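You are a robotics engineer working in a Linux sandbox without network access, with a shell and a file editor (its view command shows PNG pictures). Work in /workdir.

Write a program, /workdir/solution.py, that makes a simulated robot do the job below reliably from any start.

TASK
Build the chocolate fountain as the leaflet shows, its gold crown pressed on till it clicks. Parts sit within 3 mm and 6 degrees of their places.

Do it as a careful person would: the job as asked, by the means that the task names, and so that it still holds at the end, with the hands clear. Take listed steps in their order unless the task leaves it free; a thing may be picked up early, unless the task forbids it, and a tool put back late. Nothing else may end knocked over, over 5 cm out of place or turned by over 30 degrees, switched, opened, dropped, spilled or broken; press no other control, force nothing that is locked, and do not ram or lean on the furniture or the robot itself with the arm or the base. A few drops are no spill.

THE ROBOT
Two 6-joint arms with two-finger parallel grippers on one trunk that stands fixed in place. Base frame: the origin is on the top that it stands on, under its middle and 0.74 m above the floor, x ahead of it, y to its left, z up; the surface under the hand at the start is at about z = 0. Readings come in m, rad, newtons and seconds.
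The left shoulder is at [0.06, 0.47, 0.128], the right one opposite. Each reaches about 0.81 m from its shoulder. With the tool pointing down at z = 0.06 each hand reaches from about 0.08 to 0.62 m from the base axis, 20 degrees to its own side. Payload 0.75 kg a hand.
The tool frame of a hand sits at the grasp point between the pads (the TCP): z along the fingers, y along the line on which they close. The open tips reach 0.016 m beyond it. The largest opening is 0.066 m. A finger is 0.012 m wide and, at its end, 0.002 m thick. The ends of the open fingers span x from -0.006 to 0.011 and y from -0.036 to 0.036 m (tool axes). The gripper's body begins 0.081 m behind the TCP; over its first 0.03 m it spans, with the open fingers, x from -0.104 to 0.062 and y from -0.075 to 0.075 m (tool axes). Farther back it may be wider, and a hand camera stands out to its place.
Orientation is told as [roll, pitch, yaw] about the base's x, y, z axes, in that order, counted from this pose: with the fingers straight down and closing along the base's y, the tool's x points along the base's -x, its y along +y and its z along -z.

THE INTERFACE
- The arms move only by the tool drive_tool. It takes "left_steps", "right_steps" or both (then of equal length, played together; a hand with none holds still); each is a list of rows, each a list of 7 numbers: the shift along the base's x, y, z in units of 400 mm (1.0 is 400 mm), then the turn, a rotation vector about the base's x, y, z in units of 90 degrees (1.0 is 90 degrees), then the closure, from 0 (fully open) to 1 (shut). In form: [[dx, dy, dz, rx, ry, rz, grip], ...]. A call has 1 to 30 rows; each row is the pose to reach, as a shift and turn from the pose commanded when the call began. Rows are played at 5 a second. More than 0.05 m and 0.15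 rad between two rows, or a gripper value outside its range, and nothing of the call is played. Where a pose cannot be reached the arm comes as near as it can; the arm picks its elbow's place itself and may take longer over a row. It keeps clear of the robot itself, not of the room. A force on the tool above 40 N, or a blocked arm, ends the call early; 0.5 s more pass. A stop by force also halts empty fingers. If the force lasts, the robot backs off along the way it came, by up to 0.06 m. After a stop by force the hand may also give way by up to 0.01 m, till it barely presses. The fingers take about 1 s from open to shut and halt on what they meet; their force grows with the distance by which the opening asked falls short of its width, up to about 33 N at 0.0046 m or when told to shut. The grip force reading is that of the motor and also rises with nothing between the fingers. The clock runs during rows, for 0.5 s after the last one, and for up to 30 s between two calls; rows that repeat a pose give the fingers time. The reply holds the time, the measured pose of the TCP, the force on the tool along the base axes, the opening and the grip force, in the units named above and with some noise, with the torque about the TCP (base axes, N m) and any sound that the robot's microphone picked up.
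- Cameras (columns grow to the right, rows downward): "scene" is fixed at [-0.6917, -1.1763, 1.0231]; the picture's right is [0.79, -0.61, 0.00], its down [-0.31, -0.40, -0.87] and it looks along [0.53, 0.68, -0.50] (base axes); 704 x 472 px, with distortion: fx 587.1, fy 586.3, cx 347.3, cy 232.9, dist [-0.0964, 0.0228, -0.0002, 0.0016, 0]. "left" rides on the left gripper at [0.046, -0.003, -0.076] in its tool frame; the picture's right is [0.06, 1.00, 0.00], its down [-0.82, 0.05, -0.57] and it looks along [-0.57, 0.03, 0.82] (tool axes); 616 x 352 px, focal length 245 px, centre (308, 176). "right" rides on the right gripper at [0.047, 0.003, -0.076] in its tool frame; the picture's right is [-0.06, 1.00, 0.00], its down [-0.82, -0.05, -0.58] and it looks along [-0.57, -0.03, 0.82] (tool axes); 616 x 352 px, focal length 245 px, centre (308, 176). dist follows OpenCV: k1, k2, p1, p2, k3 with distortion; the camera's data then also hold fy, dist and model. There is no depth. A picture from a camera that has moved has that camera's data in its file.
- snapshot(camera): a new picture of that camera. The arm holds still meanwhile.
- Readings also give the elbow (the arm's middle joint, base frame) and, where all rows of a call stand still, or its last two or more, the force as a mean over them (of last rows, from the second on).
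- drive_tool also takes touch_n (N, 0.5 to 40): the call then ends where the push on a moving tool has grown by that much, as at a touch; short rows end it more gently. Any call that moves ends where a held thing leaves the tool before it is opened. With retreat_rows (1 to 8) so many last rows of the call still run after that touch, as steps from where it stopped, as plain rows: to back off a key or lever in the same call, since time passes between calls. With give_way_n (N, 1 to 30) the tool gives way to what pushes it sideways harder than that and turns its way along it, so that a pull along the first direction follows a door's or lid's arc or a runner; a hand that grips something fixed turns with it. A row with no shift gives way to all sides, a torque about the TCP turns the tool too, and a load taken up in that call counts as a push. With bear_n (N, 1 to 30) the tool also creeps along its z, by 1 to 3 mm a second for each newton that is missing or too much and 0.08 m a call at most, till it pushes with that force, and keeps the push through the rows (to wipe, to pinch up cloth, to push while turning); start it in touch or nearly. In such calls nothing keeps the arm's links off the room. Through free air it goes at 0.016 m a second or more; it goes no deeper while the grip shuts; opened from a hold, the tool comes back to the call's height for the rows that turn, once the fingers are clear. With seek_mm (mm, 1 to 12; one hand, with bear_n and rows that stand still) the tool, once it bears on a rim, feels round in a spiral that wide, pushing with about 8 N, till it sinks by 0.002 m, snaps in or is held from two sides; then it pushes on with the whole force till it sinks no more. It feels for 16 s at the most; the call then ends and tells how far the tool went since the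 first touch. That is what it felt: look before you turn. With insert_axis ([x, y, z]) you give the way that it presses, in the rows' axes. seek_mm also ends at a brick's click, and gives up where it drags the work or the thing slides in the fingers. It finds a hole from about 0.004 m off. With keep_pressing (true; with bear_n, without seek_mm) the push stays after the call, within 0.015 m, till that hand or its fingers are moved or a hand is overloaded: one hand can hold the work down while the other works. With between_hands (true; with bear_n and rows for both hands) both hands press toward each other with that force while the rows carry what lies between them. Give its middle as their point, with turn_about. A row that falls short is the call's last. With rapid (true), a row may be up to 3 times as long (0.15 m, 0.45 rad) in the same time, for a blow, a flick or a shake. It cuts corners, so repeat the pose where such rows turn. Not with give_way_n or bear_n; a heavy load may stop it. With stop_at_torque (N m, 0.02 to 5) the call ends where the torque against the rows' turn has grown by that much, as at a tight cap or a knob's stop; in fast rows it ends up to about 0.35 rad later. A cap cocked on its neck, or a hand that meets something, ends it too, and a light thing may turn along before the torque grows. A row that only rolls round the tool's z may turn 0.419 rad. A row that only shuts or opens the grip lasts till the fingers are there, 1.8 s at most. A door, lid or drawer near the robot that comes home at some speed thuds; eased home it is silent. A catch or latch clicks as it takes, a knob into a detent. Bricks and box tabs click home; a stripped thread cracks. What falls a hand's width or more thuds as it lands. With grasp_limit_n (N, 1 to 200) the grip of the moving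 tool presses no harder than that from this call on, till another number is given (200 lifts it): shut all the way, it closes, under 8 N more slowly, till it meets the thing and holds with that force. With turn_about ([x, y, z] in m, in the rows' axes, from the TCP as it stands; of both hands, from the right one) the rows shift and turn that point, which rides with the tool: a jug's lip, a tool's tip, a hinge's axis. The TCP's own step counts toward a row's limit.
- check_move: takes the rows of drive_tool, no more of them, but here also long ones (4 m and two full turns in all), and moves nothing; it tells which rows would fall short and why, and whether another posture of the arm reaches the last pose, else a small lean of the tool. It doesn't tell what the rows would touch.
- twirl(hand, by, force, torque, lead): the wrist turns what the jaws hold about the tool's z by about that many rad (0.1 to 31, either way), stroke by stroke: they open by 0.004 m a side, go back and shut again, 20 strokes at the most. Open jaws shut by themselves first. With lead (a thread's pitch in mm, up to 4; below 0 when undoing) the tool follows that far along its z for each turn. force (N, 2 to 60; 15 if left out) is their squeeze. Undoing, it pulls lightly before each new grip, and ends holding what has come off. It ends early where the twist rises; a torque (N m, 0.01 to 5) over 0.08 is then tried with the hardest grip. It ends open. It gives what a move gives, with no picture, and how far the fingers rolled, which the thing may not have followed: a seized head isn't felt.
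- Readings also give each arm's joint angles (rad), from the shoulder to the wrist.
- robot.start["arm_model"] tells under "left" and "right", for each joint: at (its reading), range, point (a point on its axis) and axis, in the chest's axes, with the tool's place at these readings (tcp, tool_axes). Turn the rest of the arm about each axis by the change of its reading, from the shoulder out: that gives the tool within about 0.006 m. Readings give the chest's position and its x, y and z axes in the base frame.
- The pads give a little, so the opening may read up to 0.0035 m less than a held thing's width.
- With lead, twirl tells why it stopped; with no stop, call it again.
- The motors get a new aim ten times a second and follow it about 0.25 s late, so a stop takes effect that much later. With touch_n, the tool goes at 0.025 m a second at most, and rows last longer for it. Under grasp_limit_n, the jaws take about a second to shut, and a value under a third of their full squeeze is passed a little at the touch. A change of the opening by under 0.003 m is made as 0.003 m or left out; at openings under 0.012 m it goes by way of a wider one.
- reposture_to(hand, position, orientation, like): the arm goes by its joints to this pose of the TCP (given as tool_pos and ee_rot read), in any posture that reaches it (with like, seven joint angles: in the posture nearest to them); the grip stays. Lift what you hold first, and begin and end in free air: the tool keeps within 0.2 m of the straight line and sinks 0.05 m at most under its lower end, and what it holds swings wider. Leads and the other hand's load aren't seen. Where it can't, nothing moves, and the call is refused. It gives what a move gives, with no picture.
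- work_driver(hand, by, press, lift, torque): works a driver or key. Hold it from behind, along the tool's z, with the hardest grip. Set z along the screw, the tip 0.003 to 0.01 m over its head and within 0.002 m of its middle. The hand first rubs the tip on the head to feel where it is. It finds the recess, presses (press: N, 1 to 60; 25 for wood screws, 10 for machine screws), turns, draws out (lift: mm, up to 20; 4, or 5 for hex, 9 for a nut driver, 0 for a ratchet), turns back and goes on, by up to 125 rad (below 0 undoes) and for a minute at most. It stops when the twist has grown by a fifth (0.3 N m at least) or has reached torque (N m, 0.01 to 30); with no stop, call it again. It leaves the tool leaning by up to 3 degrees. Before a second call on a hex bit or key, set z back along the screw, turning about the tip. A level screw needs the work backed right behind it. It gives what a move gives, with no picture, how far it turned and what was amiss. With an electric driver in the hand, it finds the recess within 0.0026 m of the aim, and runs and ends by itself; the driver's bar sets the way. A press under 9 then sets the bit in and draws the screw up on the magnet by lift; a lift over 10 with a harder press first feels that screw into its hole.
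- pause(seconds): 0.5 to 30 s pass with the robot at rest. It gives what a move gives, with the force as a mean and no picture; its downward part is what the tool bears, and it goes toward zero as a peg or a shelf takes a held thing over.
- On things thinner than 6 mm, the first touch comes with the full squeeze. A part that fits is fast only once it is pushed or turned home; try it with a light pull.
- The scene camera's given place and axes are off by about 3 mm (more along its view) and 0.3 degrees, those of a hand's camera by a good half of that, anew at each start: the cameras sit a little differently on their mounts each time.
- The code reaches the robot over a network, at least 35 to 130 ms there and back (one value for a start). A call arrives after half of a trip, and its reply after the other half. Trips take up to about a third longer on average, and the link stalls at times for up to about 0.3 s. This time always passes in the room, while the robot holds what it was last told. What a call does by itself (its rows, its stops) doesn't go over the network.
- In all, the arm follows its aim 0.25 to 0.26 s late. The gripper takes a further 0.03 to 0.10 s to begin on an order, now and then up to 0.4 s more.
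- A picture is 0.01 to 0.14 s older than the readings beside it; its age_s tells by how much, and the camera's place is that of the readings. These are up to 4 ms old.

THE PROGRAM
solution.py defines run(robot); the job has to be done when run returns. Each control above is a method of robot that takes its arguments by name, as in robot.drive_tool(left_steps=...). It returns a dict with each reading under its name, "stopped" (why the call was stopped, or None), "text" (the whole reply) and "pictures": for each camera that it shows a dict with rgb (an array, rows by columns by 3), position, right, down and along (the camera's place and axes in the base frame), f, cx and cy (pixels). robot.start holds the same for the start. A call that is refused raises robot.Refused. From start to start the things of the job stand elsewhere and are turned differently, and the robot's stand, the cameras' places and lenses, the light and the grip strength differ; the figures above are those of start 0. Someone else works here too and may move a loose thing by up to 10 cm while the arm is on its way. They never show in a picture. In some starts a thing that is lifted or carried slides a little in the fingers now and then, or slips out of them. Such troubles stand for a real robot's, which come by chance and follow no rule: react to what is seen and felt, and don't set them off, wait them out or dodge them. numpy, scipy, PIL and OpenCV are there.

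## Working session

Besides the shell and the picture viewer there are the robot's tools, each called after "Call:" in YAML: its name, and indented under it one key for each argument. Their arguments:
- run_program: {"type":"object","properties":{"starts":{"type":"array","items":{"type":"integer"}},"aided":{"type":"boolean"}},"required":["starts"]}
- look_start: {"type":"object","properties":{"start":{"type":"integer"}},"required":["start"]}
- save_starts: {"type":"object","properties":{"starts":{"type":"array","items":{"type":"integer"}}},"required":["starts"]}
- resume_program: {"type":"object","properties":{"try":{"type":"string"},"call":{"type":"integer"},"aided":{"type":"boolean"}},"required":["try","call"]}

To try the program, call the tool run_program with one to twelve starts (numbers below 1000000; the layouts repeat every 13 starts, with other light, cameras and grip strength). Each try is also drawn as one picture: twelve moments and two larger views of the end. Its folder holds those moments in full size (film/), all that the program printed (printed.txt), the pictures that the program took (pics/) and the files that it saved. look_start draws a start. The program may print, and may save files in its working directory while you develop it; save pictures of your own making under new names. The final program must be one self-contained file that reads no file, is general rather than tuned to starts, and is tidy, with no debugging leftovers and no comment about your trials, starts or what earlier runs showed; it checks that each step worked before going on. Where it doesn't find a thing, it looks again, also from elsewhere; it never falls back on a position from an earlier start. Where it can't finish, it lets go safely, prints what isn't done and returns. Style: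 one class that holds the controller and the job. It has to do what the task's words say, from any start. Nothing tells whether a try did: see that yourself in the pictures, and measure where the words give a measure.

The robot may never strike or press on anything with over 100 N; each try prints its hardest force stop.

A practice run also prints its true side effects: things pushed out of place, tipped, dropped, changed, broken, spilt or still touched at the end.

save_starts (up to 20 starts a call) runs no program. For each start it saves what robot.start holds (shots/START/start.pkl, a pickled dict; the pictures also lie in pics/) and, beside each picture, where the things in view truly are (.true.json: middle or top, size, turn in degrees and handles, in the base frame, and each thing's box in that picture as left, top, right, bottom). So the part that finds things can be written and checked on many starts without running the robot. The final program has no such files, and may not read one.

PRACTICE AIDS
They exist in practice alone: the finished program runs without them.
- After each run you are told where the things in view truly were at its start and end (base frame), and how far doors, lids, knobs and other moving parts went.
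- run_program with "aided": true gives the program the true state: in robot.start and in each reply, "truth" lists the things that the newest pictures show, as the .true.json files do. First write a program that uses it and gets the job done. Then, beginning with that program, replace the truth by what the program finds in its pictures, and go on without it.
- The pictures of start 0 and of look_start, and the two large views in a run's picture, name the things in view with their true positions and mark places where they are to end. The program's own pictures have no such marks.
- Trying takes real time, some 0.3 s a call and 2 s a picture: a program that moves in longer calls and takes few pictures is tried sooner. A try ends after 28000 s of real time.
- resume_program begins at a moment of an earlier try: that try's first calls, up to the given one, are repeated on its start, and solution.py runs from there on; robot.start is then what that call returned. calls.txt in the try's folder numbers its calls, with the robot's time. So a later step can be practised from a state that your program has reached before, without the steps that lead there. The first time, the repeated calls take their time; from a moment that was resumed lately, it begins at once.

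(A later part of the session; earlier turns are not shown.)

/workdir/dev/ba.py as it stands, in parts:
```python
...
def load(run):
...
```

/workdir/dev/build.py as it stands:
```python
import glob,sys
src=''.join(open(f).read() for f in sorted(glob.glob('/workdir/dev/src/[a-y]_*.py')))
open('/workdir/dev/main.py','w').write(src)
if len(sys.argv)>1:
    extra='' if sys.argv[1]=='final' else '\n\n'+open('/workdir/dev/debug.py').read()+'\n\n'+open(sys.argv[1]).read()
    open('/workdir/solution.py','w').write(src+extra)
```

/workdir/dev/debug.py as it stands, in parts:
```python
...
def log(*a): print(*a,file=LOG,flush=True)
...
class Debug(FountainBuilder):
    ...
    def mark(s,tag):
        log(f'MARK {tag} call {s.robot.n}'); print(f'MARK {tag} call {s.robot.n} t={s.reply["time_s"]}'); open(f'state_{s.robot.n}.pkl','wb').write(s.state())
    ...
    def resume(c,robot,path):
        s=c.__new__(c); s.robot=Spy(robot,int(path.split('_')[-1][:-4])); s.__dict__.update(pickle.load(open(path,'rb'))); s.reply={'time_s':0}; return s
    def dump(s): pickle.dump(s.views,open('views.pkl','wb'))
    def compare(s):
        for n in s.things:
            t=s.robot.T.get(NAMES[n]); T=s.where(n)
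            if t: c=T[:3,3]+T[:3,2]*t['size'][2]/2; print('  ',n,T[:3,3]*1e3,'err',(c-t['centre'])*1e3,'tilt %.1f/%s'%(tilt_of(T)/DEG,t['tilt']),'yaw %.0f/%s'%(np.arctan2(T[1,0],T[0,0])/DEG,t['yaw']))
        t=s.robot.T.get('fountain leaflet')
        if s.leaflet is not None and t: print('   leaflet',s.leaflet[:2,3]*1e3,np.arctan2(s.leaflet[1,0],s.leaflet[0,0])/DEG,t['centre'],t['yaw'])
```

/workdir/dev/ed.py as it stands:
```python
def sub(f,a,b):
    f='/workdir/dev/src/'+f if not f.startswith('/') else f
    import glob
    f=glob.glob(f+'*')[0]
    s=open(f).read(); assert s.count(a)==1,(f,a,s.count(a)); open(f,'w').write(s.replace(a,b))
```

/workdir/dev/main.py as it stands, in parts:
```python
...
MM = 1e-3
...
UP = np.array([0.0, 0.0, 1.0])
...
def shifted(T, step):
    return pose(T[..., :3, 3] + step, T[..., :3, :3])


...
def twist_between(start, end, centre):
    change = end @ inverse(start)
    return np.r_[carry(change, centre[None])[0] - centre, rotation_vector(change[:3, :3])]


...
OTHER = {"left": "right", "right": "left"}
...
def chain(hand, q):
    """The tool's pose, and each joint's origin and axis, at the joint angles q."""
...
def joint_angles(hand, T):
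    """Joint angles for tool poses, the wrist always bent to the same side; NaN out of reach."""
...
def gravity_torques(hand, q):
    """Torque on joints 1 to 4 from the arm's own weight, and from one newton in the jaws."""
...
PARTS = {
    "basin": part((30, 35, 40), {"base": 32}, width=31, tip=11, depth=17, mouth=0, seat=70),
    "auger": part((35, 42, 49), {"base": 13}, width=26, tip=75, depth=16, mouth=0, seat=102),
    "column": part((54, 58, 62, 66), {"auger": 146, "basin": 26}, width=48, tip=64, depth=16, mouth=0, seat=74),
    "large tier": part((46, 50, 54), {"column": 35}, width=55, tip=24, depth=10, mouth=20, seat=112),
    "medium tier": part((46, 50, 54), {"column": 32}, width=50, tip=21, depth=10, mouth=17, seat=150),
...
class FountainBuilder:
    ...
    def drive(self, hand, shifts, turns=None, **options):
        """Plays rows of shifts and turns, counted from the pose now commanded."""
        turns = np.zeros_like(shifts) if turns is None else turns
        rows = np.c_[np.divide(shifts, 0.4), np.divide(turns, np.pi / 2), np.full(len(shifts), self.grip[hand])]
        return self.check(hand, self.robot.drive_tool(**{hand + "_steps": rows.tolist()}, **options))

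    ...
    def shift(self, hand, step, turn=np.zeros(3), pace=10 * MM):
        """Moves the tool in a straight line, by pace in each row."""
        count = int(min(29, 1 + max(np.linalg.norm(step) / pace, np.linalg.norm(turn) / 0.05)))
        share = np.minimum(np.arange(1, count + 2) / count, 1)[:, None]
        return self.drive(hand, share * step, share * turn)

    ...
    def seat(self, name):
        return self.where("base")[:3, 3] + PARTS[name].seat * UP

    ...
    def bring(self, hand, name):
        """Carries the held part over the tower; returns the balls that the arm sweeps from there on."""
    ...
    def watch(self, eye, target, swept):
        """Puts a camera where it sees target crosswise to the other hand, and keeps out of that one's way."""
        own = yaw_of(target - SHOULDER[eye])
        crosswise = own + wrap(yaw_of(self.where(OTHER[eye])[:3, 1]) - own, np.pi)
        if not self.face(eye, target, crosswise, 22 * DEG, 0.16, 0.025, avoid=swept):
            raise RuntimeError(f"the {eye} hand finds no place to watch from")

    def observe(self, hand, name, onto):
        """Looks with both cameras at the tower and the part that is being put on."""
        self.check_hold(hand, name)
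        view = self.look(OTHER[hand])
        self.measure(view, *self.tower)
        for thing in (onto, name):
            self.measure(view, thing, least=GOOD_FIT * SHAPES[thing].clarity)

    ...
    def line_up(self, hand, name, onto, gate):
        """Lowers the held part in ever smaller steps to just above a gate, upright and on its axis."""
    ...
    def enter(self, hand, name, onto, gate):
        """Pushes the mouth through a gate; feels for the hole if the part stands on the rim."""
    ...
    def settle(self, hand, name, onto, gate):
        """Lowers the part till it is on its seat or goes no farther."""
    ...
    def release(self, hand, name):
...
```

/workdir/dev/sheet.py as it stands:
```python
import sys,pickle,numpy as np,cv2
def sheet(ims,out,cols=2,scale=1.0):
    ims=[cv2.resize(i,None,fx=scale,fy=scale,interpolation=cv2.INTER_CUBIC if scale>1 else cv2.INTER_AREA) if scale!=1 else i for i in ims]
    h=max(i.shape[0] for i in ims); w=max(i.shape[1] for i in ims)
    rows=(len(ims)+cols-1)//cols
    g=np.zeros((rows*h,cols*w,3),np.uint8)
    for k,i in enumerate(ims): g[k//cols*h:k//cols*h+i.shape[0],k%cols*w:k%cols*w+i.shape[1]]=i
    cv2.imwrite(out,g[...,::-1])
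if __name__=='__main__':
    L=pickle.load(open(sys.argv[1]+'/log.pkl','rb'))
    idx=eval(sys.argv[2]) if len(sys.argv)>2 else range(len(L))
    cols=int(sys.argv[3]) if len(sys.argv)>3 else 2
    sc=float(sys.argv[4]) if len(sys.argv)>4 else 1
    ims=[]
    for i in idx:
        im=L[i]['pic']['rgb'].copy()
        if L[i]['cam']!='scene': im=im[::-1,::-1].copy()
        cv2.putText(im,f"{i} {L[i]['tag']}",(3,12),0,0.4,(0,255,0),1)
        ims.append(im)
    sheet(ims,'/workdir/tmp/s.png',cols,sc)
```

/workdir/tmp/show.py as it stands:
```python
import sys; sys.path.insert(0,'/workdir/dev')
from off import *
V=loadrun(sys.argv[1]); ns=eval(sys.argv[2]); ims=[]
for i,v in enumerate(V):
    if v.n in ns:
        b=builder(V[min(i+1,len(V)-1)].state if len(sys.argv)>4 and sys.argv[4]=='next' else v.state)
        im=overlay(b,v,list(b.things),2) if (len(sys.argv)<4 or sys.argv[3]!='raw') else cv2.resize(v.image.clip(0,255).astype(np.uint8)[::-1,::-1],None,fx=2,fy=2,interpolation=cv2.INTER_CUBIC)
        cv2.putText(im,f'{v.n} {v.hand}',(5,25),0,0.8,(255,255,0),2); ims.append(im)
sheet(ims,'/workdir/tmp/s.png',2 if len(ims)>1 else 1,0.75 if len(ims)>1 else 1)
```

```bash
cd /workdir && cat > tmp/r7.py <<'E'
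def run(robot):
    b=Debug.resume(robot,'/workdir/runs/024_start0/state_517.pkl')
    try:
        h,name='left','crown'
        spec, swept = PARTS[name], b.bring(h, name)
        for onto, gate in spec.gates:
            b.watch(OTHER[h], b.seat(name) + (gate + spec.mouth) * UP, swept)
            b.line_up(h, name, onto, gate); b.enter(h, name, onto, gate)
        b.settle(h, name, *spec.gates[-1]); b.mark('settled')
        for i in range(10):
            r=b.shift(h,-3*MM*UP,pace=3*MM); log(r['left_moment'], b.motors[h]*1e3)
            if 'click' in r['text']: break
        b.observe(h,name,'column'); b.compare(); b.mark('clicked')
    except Exception: traceback.print_exc()
    b.dump()
E
python3 dev/build.py tmp/r7.py
```

```text
(no output)
```

Call:
resume_program:
  try: "024_start0"
  call: 517
  aided: true

```text
start 0: the program ran to its end; ended at 546 s after 45 calls; force stops 0; side effects: cf crown is still touched; picture: runs/025_start0/film.png
truly, at the start (base frame, m): fountain basin middle [0.345, 0.249, 0.018], turned -85.0 degrees; auger middle [0.189, 0.402, 0.093], turned -88.0 degrees; fountain column middle [0.132, 0.208, 0.078], turned 180.0 degrees; large fountain tier middle [0.279, -0.175, 0.017], turned -81.0 degrees; medium fountain tier middle [0.271, -0.334, 0.016], turned 89.0 degrees; small fountain tier middle [0.485, -0.17, 0.014], turned -71.0 degrees; auger guide middle [0.483, -0.284, 0.017], turned -136.0 degrees; fountain crown middle [0.2, 0.016, 0.013], turned 160.0 degrees; fountain base middle [0.375, 0.0, 0.058], turned -90.0 degrees; fountain leaflet middle [0.56, 0.327, 0.133], turned -91.0 degrees; auger holder middle [0.189, 0.402, 0.017], turned -88.0 degrees
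truly, at the end (base frame, m): fountain basin middle [0.374, 0.001, 0.088], turned -136.0 degrees; auger middle [0.374, 0.001, 0.175], turned -28.0 degrees; fountain column middle [0.374, 0.001, 0.152], turned 102.0 degrees; large fountain tier middle [0.374, 0.001, 0.129], turned -167.0 degrees; medium fountain tier middle [0.374, 0.001, 0.166], turned 167.0 degrees; small fountain tier middle [0.506, -0.184, 0.014], turned -75.0 degrees; auger guide middle [0.483, -0.284, 0.017], turned -136.0 degrees; fountain crown middle [0.374, 0.002, 0.233], turned 158.0 degrees; fountain base middle [0.374, 0.001, 0.058], turned -89.0 degrees; fountain leaflet middle [0.56, 0.327, 0.133], turned -91.0 degrees
MARK settled call 550 t=533.4
   base [371.4  -0.8   0. ] err [-2.6 -1.8 -0.5] tilt 0.0/0 yaw 178/-89.0
   large tier [371.5  -1.2 111.6] err [-2.5 -2.2 -0.4] tilt 0.1/0 yaw -70/-167.0
   crown [371.8  -0.9 220. ] err [-2.2 -2.8 -0. ] tilt 0.2/0 yaw -2/158.0
   medium tier [371.9  -1.9 149.6] err [-2.1 -2.9 -0.9] tilt 0.1/0 yaw 101/167.0
   basin [371.4  -1.5  69.5] err [-2.6 -2.5 -1. ] tilt 0.1/0 yaw -54/-136.0
   holder [184.9 400.7   0. ] err [-1.1 -0.3 -0.5] tilt 0.0/0 yaw -0/-90.0
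   small tier [372.3  -1.4 184.5] err [-133.7  182.6  184.5] tilt 0.1/0 yaw -10/-75.0
   guide [ 479.9 -285.7   -0. ] err [-3.1 -1.7 -0. ] tilt 0.0/0 yaw 0/-136.0
   column [371.7  -1.2  73.6] err [-2.1 -2.2 -0.9] tilt 0.2/0 yaw -79/102.0
   auger [371.4  -1.  101.5] err [-2.5 -2.1 -1. ] tilt 0.1/0 yaw -33/-28.0
   leaflet [560. 325.] -2.0 [0.56, 0.327, 0.133] -91.0
MARK clicked call 562 t=545.5
```

```bash
cd /workdir && grep -v "    fit " runs/025_start0/log.txt | cut -c1-215 | awk '/MARK settled/,0'; grep "fit 5[56]" runs/025_start0/log.txt | tail
```

```text
MARK settled call 550
  drive 551 left cmd [-0. -0. -3.] [0. 0. 0.] got [-0.4  0.3  0.2] [-0.4 -0.3 -0.1] gap 55.6 F [  8.1 -13.    7.1]  | h 1.1 aside 0.53 -0.40 turn [0.2 0.3]
[0.22, 0.17, 0.03] [1006.8  181.7 1488.4  -92.2  591.1   69.5]
  drive 552 left cmd [-0. -0. -3.] [0. 0. 0.] got [ 0.3 -0.2 -0.1] [-0.3 -0.1  0. ] gap 55.6 F [  8.2 -11.5   7. ]  | h 1.0 aside 0.17 -0.04 turn [0.5 0.4]
[0.2, 0.25, 0.01] [1006.2  181.  1492.2  -91.6  582.9   70.3]
  drive 553 left cmd [-0. -0. -3.] [0. 0. 0.] got [-0.3  0.4 -0. ] [-0.3 -0.2  0. ] gap 55.6 F [  7.2 -11.5   8.6]  | h 1.0 aside 0.35 -0.27 turn [0.8 0.6]
[0.18, 0.22, 0.0] [1006.2  176.7 1501.7  -93.4  570.8   72.5]
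  drive 554 left cmd [-0. -0. -3.] [0. 0. 0.] got [ 0.1 -0.2 -0.1] [-0.2 -0.2 -0.1] gap 55.6 F [  7.1 -11.5   8.6]  | h 0.9 aside 0.15 0.05 turn [1.  0.8]
[0.19, 0.24, 0.05] [1006.   175.7 1506.2  -93.1  562.3   71.4]
  drive 555 left cmd [-0. -0. -3.] [0. 0. 0.] got [-0.4  0.5 -0. ] [-0.3 -0.2 -0.1] gap 55.6 F [  6.7 -10.4   9.8]  | h 0.9 aside 0.44 -0.26 turn [1.4 1. ]
[0.22, 0.11, 0.03] [1005.4  171.  1516.3  -91.   549.7   68.6]
  drive 556 left cmd [-0. -0. -3.] [0. 0. 0.] got [ 0.3 -0.3 -0.1] [-0.3 -0.2  0.2] gap 55.6 F [  6.8 -10.2  11.6]  | h 0.8 aside -0.03 0.19 turn [1.7 1.2]
[0.2, 0.18, -0.02] [1006.8  170.1 1521.5 -101.3  538.9   80.7]
  drive 557 left cmd [-0. -0. -3.] [0. 0. 0.] got [-0. -0. -0.] [-0.4 -0.2 -0.2] gap 55.6 F [  6.7 -10.7  14.4]  | h 0.8 aside -0.12 0.39 turn [2.1 1.4]
[0.19, 0.14, 0.02] [1005.5  167.6 1528.6  -96.   526.9   74.9]
  drive 558 left cmd [-0. -0. -3.] [0. 0. 0.] got [ 0.   0.1 -0.1] [-0.2 -0.2  0. ] gap 55.6 F [ 6.9 -9.7 13.7]  | h 0.7 aside -0.21 0.42 turn [2.3 1.6]
[0.15, 0.2, 0.04] [1005.3  165.7 1534.2  -97.2  518.2   76.2]
  drive 559 left cmd [-0. -0. -3.] [0. 0. 0.] got [ 0.   0.  -0.1] [-0.3 -0.3  0.1] gap 55.6 F [ 6.7 -9.5 14.8]  | h 0.6 aside -0.39 0.57 turn [2.6 1.8]
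[0.19, 0.16, 0.07] [1006.3  163.5 1541.3 -104.8  506.6   84.1]
  drive 560 left cmd [-0. -0. -3.] [0. 0. 0.] got [-0.1  0.1 -0. ] [-0.2 -0.2  0. ] gap 55.6 F [  5.8 -10.6  16.2]  | h 0.6 aside -0.38 0.59 turn [2.8 2. ]
[0.18, 0.19, 0.04] [1006.3  161.5 1546.8 -106.5  498.2   86.1]
  OBS 562 | h 1.0 aside 0.26 -0.42 turn [0.2 0.1]
MARK clicked call 562
    fit 550 right base+6 n324 sc 0.41 sur 0.9 [0.1 0.1 0.1] [-0.2 -0.  -0.2]
    fit 550 right column+0 none
    fit 550 right crown+0 n134 sc 0.67 sur 0.6 [-0.2  0.   0.3] [-0.  -0.2 -0.3]
    fit 561 left crown+0 n499 sc 0.50 sur 55.8 [ 0.1  0.2 -0. ] [ 2.2 -2.2  0.2]
    fit 561 left crown+0 n499 sc 0.69 sur 0.4 [ 0.   0.5 -0.5] [ 3.3 -0.3  0.1]
    fit 562 right base+6 n326 sc 0.43 sur 1.7 [ 0.2  0.3 -0.1] [-0.3 -0.  -0.3]
    fit 562 right column+0 none
    fit 562 right crown+0 n134 sc 0.68 sur 0.4 [-0.4  0.1 -0.2] [-0.1 -0.1  0.1]
```

```bash
cd /workdir && cat > tmp/t14.py <<'E'
import sys,re; sys.path.insert(0,'/workdir/dev')
from off import *
L=open('/workdir/runs/025_start0/log.txt').read().split('MARK settled')[1]
R=re.findall(r'F \[([^\]]*)\].*\n\[([^\]]*)\] \[([^\]]*)\]',L)
F=np.array([r[0].split() for r in R],float); M=np.array([r[1].split(',') for r in R],float); Q=np.array([r[2].split() for r in R],float)/1e3
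T0=chain('left',Q[0])[0]; E=[];TAU=[]
for i in range(len(Q)):
    qc=joint_angles('left',shifted(T0,-3*MM*i*UP)); T,o,a=chain('left',Q[i])
    tau=-(np.cross(T[:3,3]-o,F[i])*a).sum(1)-a@M[i]; E.append(qc-Q[i]); TAU.append(tau); print((qc-Q[i])*1e3,tau)
E=np.array(E);TAU=np.array(TAU)
print([np.polyfit(E[:,j],TAU[:,j],1)[0].round() for j in range(6)])
E
python3 tmp/t14.py
```

```text
[-0. -0.  0. -0. -0. -0.] [-0.19  1.78  5.33  0.05  2.76 -0.02]
[ 0.6   1.76  4.79 -1.95 -1.41  0.82] [ 0.31  1.86  5.08  0.06  2.55 -0.07]
[ 0.6   7.21  3.77 -1.54  1.1   0.28] [-0.18  2.86  5.77  0.    2.77 -0.06]
[ 0.8   9.46  7.62 -3.28  0.05  3.09] [-0.17  2.85  5.75 -0.02  2.73 -0.1 ]
[ 1.4  15.5   5.75 -6.87  3.12  7.64] [-0.04  3.71  6.17  0.14  2.81  0.01]
[-0.   17.84  8.67  1.89  4.41 -2.65] [ 0.02  4.73  6.96  0.12  3.05 -0.01]
[ 1.3  21.86  9.57 -5.01  6.93  5.  ] [-0.14  6.29  8.34  0.13  3.57 -0.01]
[ 1.5  25.38 11.85 -5.46  6.18  5.62] [ 0.28  5.99  7.91  0.11  3.36 -0.08]
[ 0.5  29.29 12.52  0.43  8.35 -0.31] [ 0.28  6.64  8.37  0.18  3.48 -0.06]
[ 0.5  33.09 14.68  0.36  7.35 -0.28] [-0.52  7.36  9.09  0.04  3.78 -0.06]
[np.float64(98.0), np.float64(178.0), np.float64(292.0), np.float64(-3.0), np.float64(114.0), np.float64(1.0)]
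```

```bash
cd /workdir && python3 - <<'E'
import sys; sys.path.insert(0,'dev')
from ed import sub
sub('i_','''    def put_on(self, hand, name):''','''    def bear(self, hand, q, before, force):
        """Changes a downward push from before to force, by leading each joint as far as its share will bend it."""
        T, origins, axes = chain(hand, q)
        give = (np.cross(T[:3, 3] - origins, -UP) * axes).sum(1) / JOINT_STIFFNESS
        first, *poses = chain(hand, q + np.linspace(before, force, 2 + int(abs(force - before) / 1.5))[:, None] * give)[0]
        twists = np.array([twist_between(first, later, first[:3, 3]) for later in poses])
        return self.drive(hand, twists[:, :3], twists[:, 3:])

    def put_on(self, hand, name):''')
sub('d_','SHOULDER_GIVE = 0.0036','JOINT_STIFFNESS = np.array([100, 275, 250, 40, 70, 40])')
sub('f_','SHOULDER_GIVE * gravity_torques(hand, q)[0][0]','gravity_torques(hand, q)[0][0] / JOINT_STIFFNESS[1]')
E
cat > tmp/r7.py <<'E'
def run(robot):
    b=Debug.resume(robot,'/workdir/runs/024_start0/state_517.pkl')
    try:
        h,name='left','crown'
        spec, swept = PARTS[name], b.bring(h, name)
        for onto, gate in spec.gates:
            b.watch(OTHER[h], b.seat(name) + (gate + spec.mouth) * UP, swept)
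            b.line_up(h, name, onto, gate); b.enter(h, name, onto, gate)
        b.settle(h, name, *spec.gates[-1]); b.mark('settled')
        q=b.motors[h]
        for f in range(0,33,3):
            r=b.bear(h,q,f,f+3); log(r['left_moment'], b.motors[h]*1e3)
            if 'click' in r['text']: break
        b.observe(h,name,'column'); b.compare(); b.mark('clicked')
        b.bear(h,q,f+3,0); b.observe(h,name,'column'); b.release(h,name); b.compare()
    except Exception: traceback.print_exc()
    b.dump()
E
python3 dev/build.py tmp/r7.py
```

```text
(no output)
```

Call:
resume_program:
  try: "024_start0"
  call: 517
  aided: true

```text
start 0: the program ran to its end; ended at 550 s after 48 calls; force stops 0; side effects: cf crown is still touched; picture: runs/026_start0/film.png
truly, at the start (base frame, m): fountain basin middle [0.345, 0.249, 0.018], turned -85.0 degrees; auger middle [0.189, 0.402, 0.093], turned -88.0 degrees; fountain column middle [0.132, 0.208, 0.078], turned 180.0 degrees; large fountain tier middle [0.279, -0.175, 0.017], turned -81.0 degrees; medium fountain tier middle [0.271, -0.334, 0.016], turned 89.0 degrees; small fountain tier middle [0.485, -0.17, 0.014], turned -71.0 degrees; auger guide middle [0.483, -0.284, 0.017], turned -136.0 degrees; fountain crown middle [0.2, 0.016, 0.013], turned 160.0 degrees; fountain base middle [0.375, 0.0, 0.058], turned -90.0 degrees; fountain leaflet middle [0.56, 0.327, 0.133], turned -91.0 degrees; auger holder middle [0.189, 0.402, 0.017], turned -88.0 degrees
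truly, at the end (base frame, m): fountain basin middle [0.374, 0.002, 0.088], turned -137.0 degrees; auger middle [0.373, 0.004, 0.175], turned -28.0 degrees; fountain column middle [0.372, 0.005, 0.153], turned 102.0 degrees; large fountain tier middle [0.372, 0.004, 0.13], turned -167.0 degrees; medium fountain tier middle [0.372, 0.006, 0.167], turned 165.0 degrees; small fountain tier middle [0.506, -0.184, 0.014], turned -75.0 degrees; auger guide middle [0.483, -0.284, 0.017], turned -136.0 degrees; fountain crown middle [0.37, 0.01, 0.233], turned 155.0 degrees; fountain base middle [0.374, 0.001, 0.058], turned -89.0 degrees; fountain leaflet middle [0.56, 0.327, 0.133], turned -91.0 degrees
MARK settled call 553 t=536.0
Traceback (most recent call last):
  File "solution.py", line 1422, in run
    b.observe(h,name,'column'); b.compare(); b.mark('clicked')
    ~~~~~~~~~^^^^^^^^^^^^^^^^^
  File "solution.py", line 1393, in observe
    r=super().observe(hand,name,*a,**k); log('  OBS',s.robot.n,s.mis(name)); return r
  File "solution.py", line 1260, in observe
    self.check_hold(hand, name)
    ~~~~~~~~~~~~~~~^^^^^^^^^^^^
  File "solution.py", line 1234, in check_hold
    raise RuntimeError(f"the {name} is not to be seen in the fingers")
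RuntimeError: the crown is not to be seen in the fingers
```

```bash
cd /workdir && d=$(ls -d runs/* | tail -1); grep -v "    fit " $d/log.txt | cut -c1-215 | tail -42
```

```text
  drive 528 left cmd [ -2.1   0.1 -12.2] [-0.  0.  0.] got [ -1.1  -0.7 -15.6] [ 0.3  0.2 -0.1] gap 55.6 F [ 5.6 -6.6  5.3]  | h 35.0 aside -1.12 0.56 turn [-0.6 -0.1]
  OBS 530 | h 34.9 aside -1.33 0.72 turn [-0.5 -0.1]
  drive 531 left cmd [-1.2  0.6 -7.5] [-0. -0.  0.] got [ -1.    0.1 -11.2] [0.3 0.1 0.1] gap 55.6 F [ 6.7 -8.5  4.9]  | h 23.8 aside -0.25 0.47 turn [-0.8 -0.3]
  OBS 533 | h 23.5 aside -0.25 0.50 turn [-0.8 -0.3]
  drive 534 left cmd [-0.4  0.9 -4. ] [-0.8 -0.3  0. ] got [ 0.1  0.2 -8.1] [-0.2 -0.   0. ] gap 55.6 F [  9.7 -12.    4.3]  | h 15.4 aside -0.38 0.43 turn [-0.6 -0.2]
  OBS 536 | h 14.5 aside -0.04 0.62 turn [-0.6 -0.3]
  drive 537 left cmd [-0.   0.4 -1.3] [-0. -0.  0.] got [-0.5  0.1 -1.9] [ 0. -0.  0.] gap 55.6 F [  7.5 -12.1   4.1]  | h 12.6 aside 0.46 0.49 turn [-0.6 -0.3]
  drive 538 left cmd [ 0.3  0.3 -1. ] [-0. -0.  0.] got [-0.1  0.1 -0.7] [ 0. -0.  0.] gap 55.6 F [  7.3 -11.8   4.1]  | h 11.9 aside 0.55 0.38 turn [-0.6 -0.3]
  OBS 540 | h 12.5 aside 0.20 0.33 turn [-0.6 -0.3]
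  drive 541 left cmd [ 0.1  0.2 -1. ] [-0. -0.  0.] got [-0.2  0.3 -1. ] [ 0. -0.  0.] gap 55.6 F [  8.  -11.9   4.6]  | h 11.6 aside 0.41 0.01 turn [-0.6 -0.3]
  drive 542 left cmd [ 0.2  0.  -1. ] [-0. -0.  0.] got [-0.4  0.2 -1.5] [0. 0. 0.] gap 55.6 F [  6.1 -11.7   4.2]  | h 10.1 aside 0.82 -0.23 turn [-0.6 -0.3]
  OBS 544 | h 10.2 aside 0.51 -0.17 turn [-0.6 -0.3]
  drive 545 left cmd [-0. -0. -6.] [0. 0. 0.] got [-0.   0.2 -5. ] [-0.1 -0.1 -0.1] gap 55.6 F [  6.9 -12.1   4.1]  | h 5.2 aside 0.47 -0.34 turn [-0.5 -0.2]
  OBS 547 | h 5.2 aside 0.29 -0.37 turn [-0.5 -0.2]
  drive 548 left cmd [-0.  -0.  -6.2] [0. 0. 0.] got [ 0.1  0.1 -4.3] [-0.2 -0.2 -0.1] gap 55.6 F [  6.  -12.    4.8]  | h 0.9 aside 0.09 -0.39 turn [-0.2  0. ]
  OBS 550 | h 0.9 aside 0.08 -0.40 turn [-0.2  0. ]
  drive 551 left cmd [-0.  -0.  -1.9] [0. 0. 0.] got [ 0.3 -0.2 -0. ] [-0.3 -0.   0.2] gap 55.6 F [  8.3 -11.7   5.4]  | h 0.8 aside -0.25 -0.07 turn [0. 0.]
  OBS 553 | h 0.8 aside -0.27 -0.10 turn [0.  0.1]
MARK settled call 553
  drive 554 left cmd [-0.5  0.8 -6.9] [0.9 0.6 0. ] got [-0.5  0.7 -0.1] [-0.3  0.  -0.2] gap 55.6 F [ 5.7 -9.1  4.5]  | h 0.7 aside 0.29 -0.63 turn [0.3 0. ]
[-0.21, -0.21, -0.03] [1001.6  181.9 1488.3  -70.7  590.1   48.3]
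  drive 555 left cmd [-0.5  0.9 -6.9] [0.9 0.6 0. ] got [-0.6  1.3  0.1] [0.1 0.1 0.4] gap 55.6 F [  6.1 -11.5  11.3]  | h 0.8 aside 0.93 -2.02 turn [ 0.2 -0. ]
[0.21, 0.08, 0.05] [1003.7  178.  1492.2  -83.1  592.7   64.4]
  drive 556 left cmd [-0.6  1.  -6.9] [0.9 0.6 0. ] got [-0.7  1.2  0.3] [ 0.2  0.1 -0.1] gap 55.6 F [  6.1 -11.4  13.6]  | h 1.1 aside 1.73 -3.33 turn [ 0.  -0.2]
[-0.13, 0.02, -0.04] [1003.3  174.7 1493.7  -80.4  598.4   60.9]
  drive 557 left cmd [-0.7  1.  -6.8] [0.9 0.6 0. ] got [-0.9  0.8 -0.2] [ 0.   0.1 -0.2] gap 55.6 F [ 3.2 -6.1 11.7]  | h 0.9 aside 2.69 -4.15 turn [ 0.  -0.2]
[-0.31, -0.29, 0.04] [1002.8  171.2 1498.7  -75.4  597.7   55.2]
  drive 558 left cmd [-0.7  1.1 -6.8] [0.9 0.6 0. ] got [-0.8  1.  -0.4] [0.3 0.1 0.2] gap 55.6 F [ 2.9 -7.4 14.2]  | h 0.6 aside 3.60 -5.34 turn [-0.3 -0.4]
[-0.33, -0.21, -0.04] [1004.4  169.4 1499.4  -81.3  605.1   62. ]
  drive 559 left cmd [-0.8  1.2 -6.7] [0.9 0.6 0. ] got [-0.9  2.7 -8.8] [1.4 0.6 0. ] gap 52.5 F [ 1.3 -2.6 11.1]  | h -8.2 aside 4.81 -8.80 turn [-1.7 -1. ]
[-0.18, -0.3, -0.02] [1004.2  173.8 1510.3  -85.2  615.8   61.7]
  drive 560 left cmd [-0.8  1.3 -6.7] [0.9 0.6 0. ] got [ 0.2  0.3 -0.3] [ 0.2 -0.  -0. ] gap 52.5 F [ 5.2 -6.9 17.2]  | h -8.5 aside 4.60 -9.19 turn [-1.8 -0.9]
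[-0.26, -0.12, -0.05] [1003.8  174.2 1509.8  -85.8  617.8   59.8]
  drive 561 left cmd [-0.9  1.3 -6.7] [0.9 0.6 0. ] got [-0.   0.9 -1.6] [ 0.3  0.  -0.2] gap 52.2 F [ 5.1 -8.1 21.5]  | h -10.1 aside 4.63 -10.28 turn [-2.2 -1. ]
[0.0, -0.06, -0.04] [1002.4  174.1 1512.9  -83.1  619.3   52.5]
   ! 562 drive_tool None ['heard: snap']
  drive 562 left cmd [-0.9  1.4 -6.6] [0.9 0.6 0. ] got [ 0.4  0.5 -0.5] [ 0.5 -0.6 -0.3] gap 52.2 F [ 8.1 -9.7 23. ]  | h -10.6 aside 3.90 -11.07 turn [-2.6 -0.4]
[0.13, -0.31, -0.02] [1003.3  174.1 1514.2  -92.8  619.4   48.3]
  drive 563 left cmd [-1.   1.5 -6.6] [0.9 0.6 0. ] got [-0.3  0.2  0.2] [ 0.  0. -0.] gap 52.2 F [ 10.9 -15.9  30.2]  | h -10.4 aside 4.22 -11.30 turn [-2.7 -0.4]
[0.37, -0.38, 0.04] [1003.7  173.3 1514.2  -93.1  621.3   48.6]
  drive 564 left cmd [-1.   1.6 -6.5] [0.9 0.6 0. ] got [-0.2  0.4 -0.2] [ 0.2 -0.   0.1] gap 52.2 F [ 11.1 -14.5  31. ]  | h -10.6 aside 4.40 -11.80 turn [-2.9 -0.4]
[0.02, -0.5, -0.01] [1004.7  172.7 1514.8  -98.1  623.4   52.5]
```

```bash
cd /workdir && python3 tmp/show.py 026 "[549,550,552,553,565]" raw; python3 - <<'E'
import cv2,numpy as np,glob
d='/workdir/runs/026_start0/v/'
print(sorted(glob.glob(d+'*'))[-6:])
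ims=[cv2.resize(np.load(d+f'{n}.npy')[::-1,::-1][40:352,158:458],None,fx=2,fy=2,interpolation=cv2.INTER_CUBIC) for n in (552,553,565)]
cv2.imwrite('/workdir/tmp/s.png',np.hstack(ims)[...,::-1])
E
```

```text
['/workdir/runs/026_start0/v/547.npy', '/workdir/runs/026_start0/v/549.npy', '/workdir/runs/026_start0/v/550.npy', '/workdir/runs/026_start0/v/552.npy', '/workdir/runs/026_start0/v/553.npy', '/workdir/runs/026_start0/v/565.npy']
```

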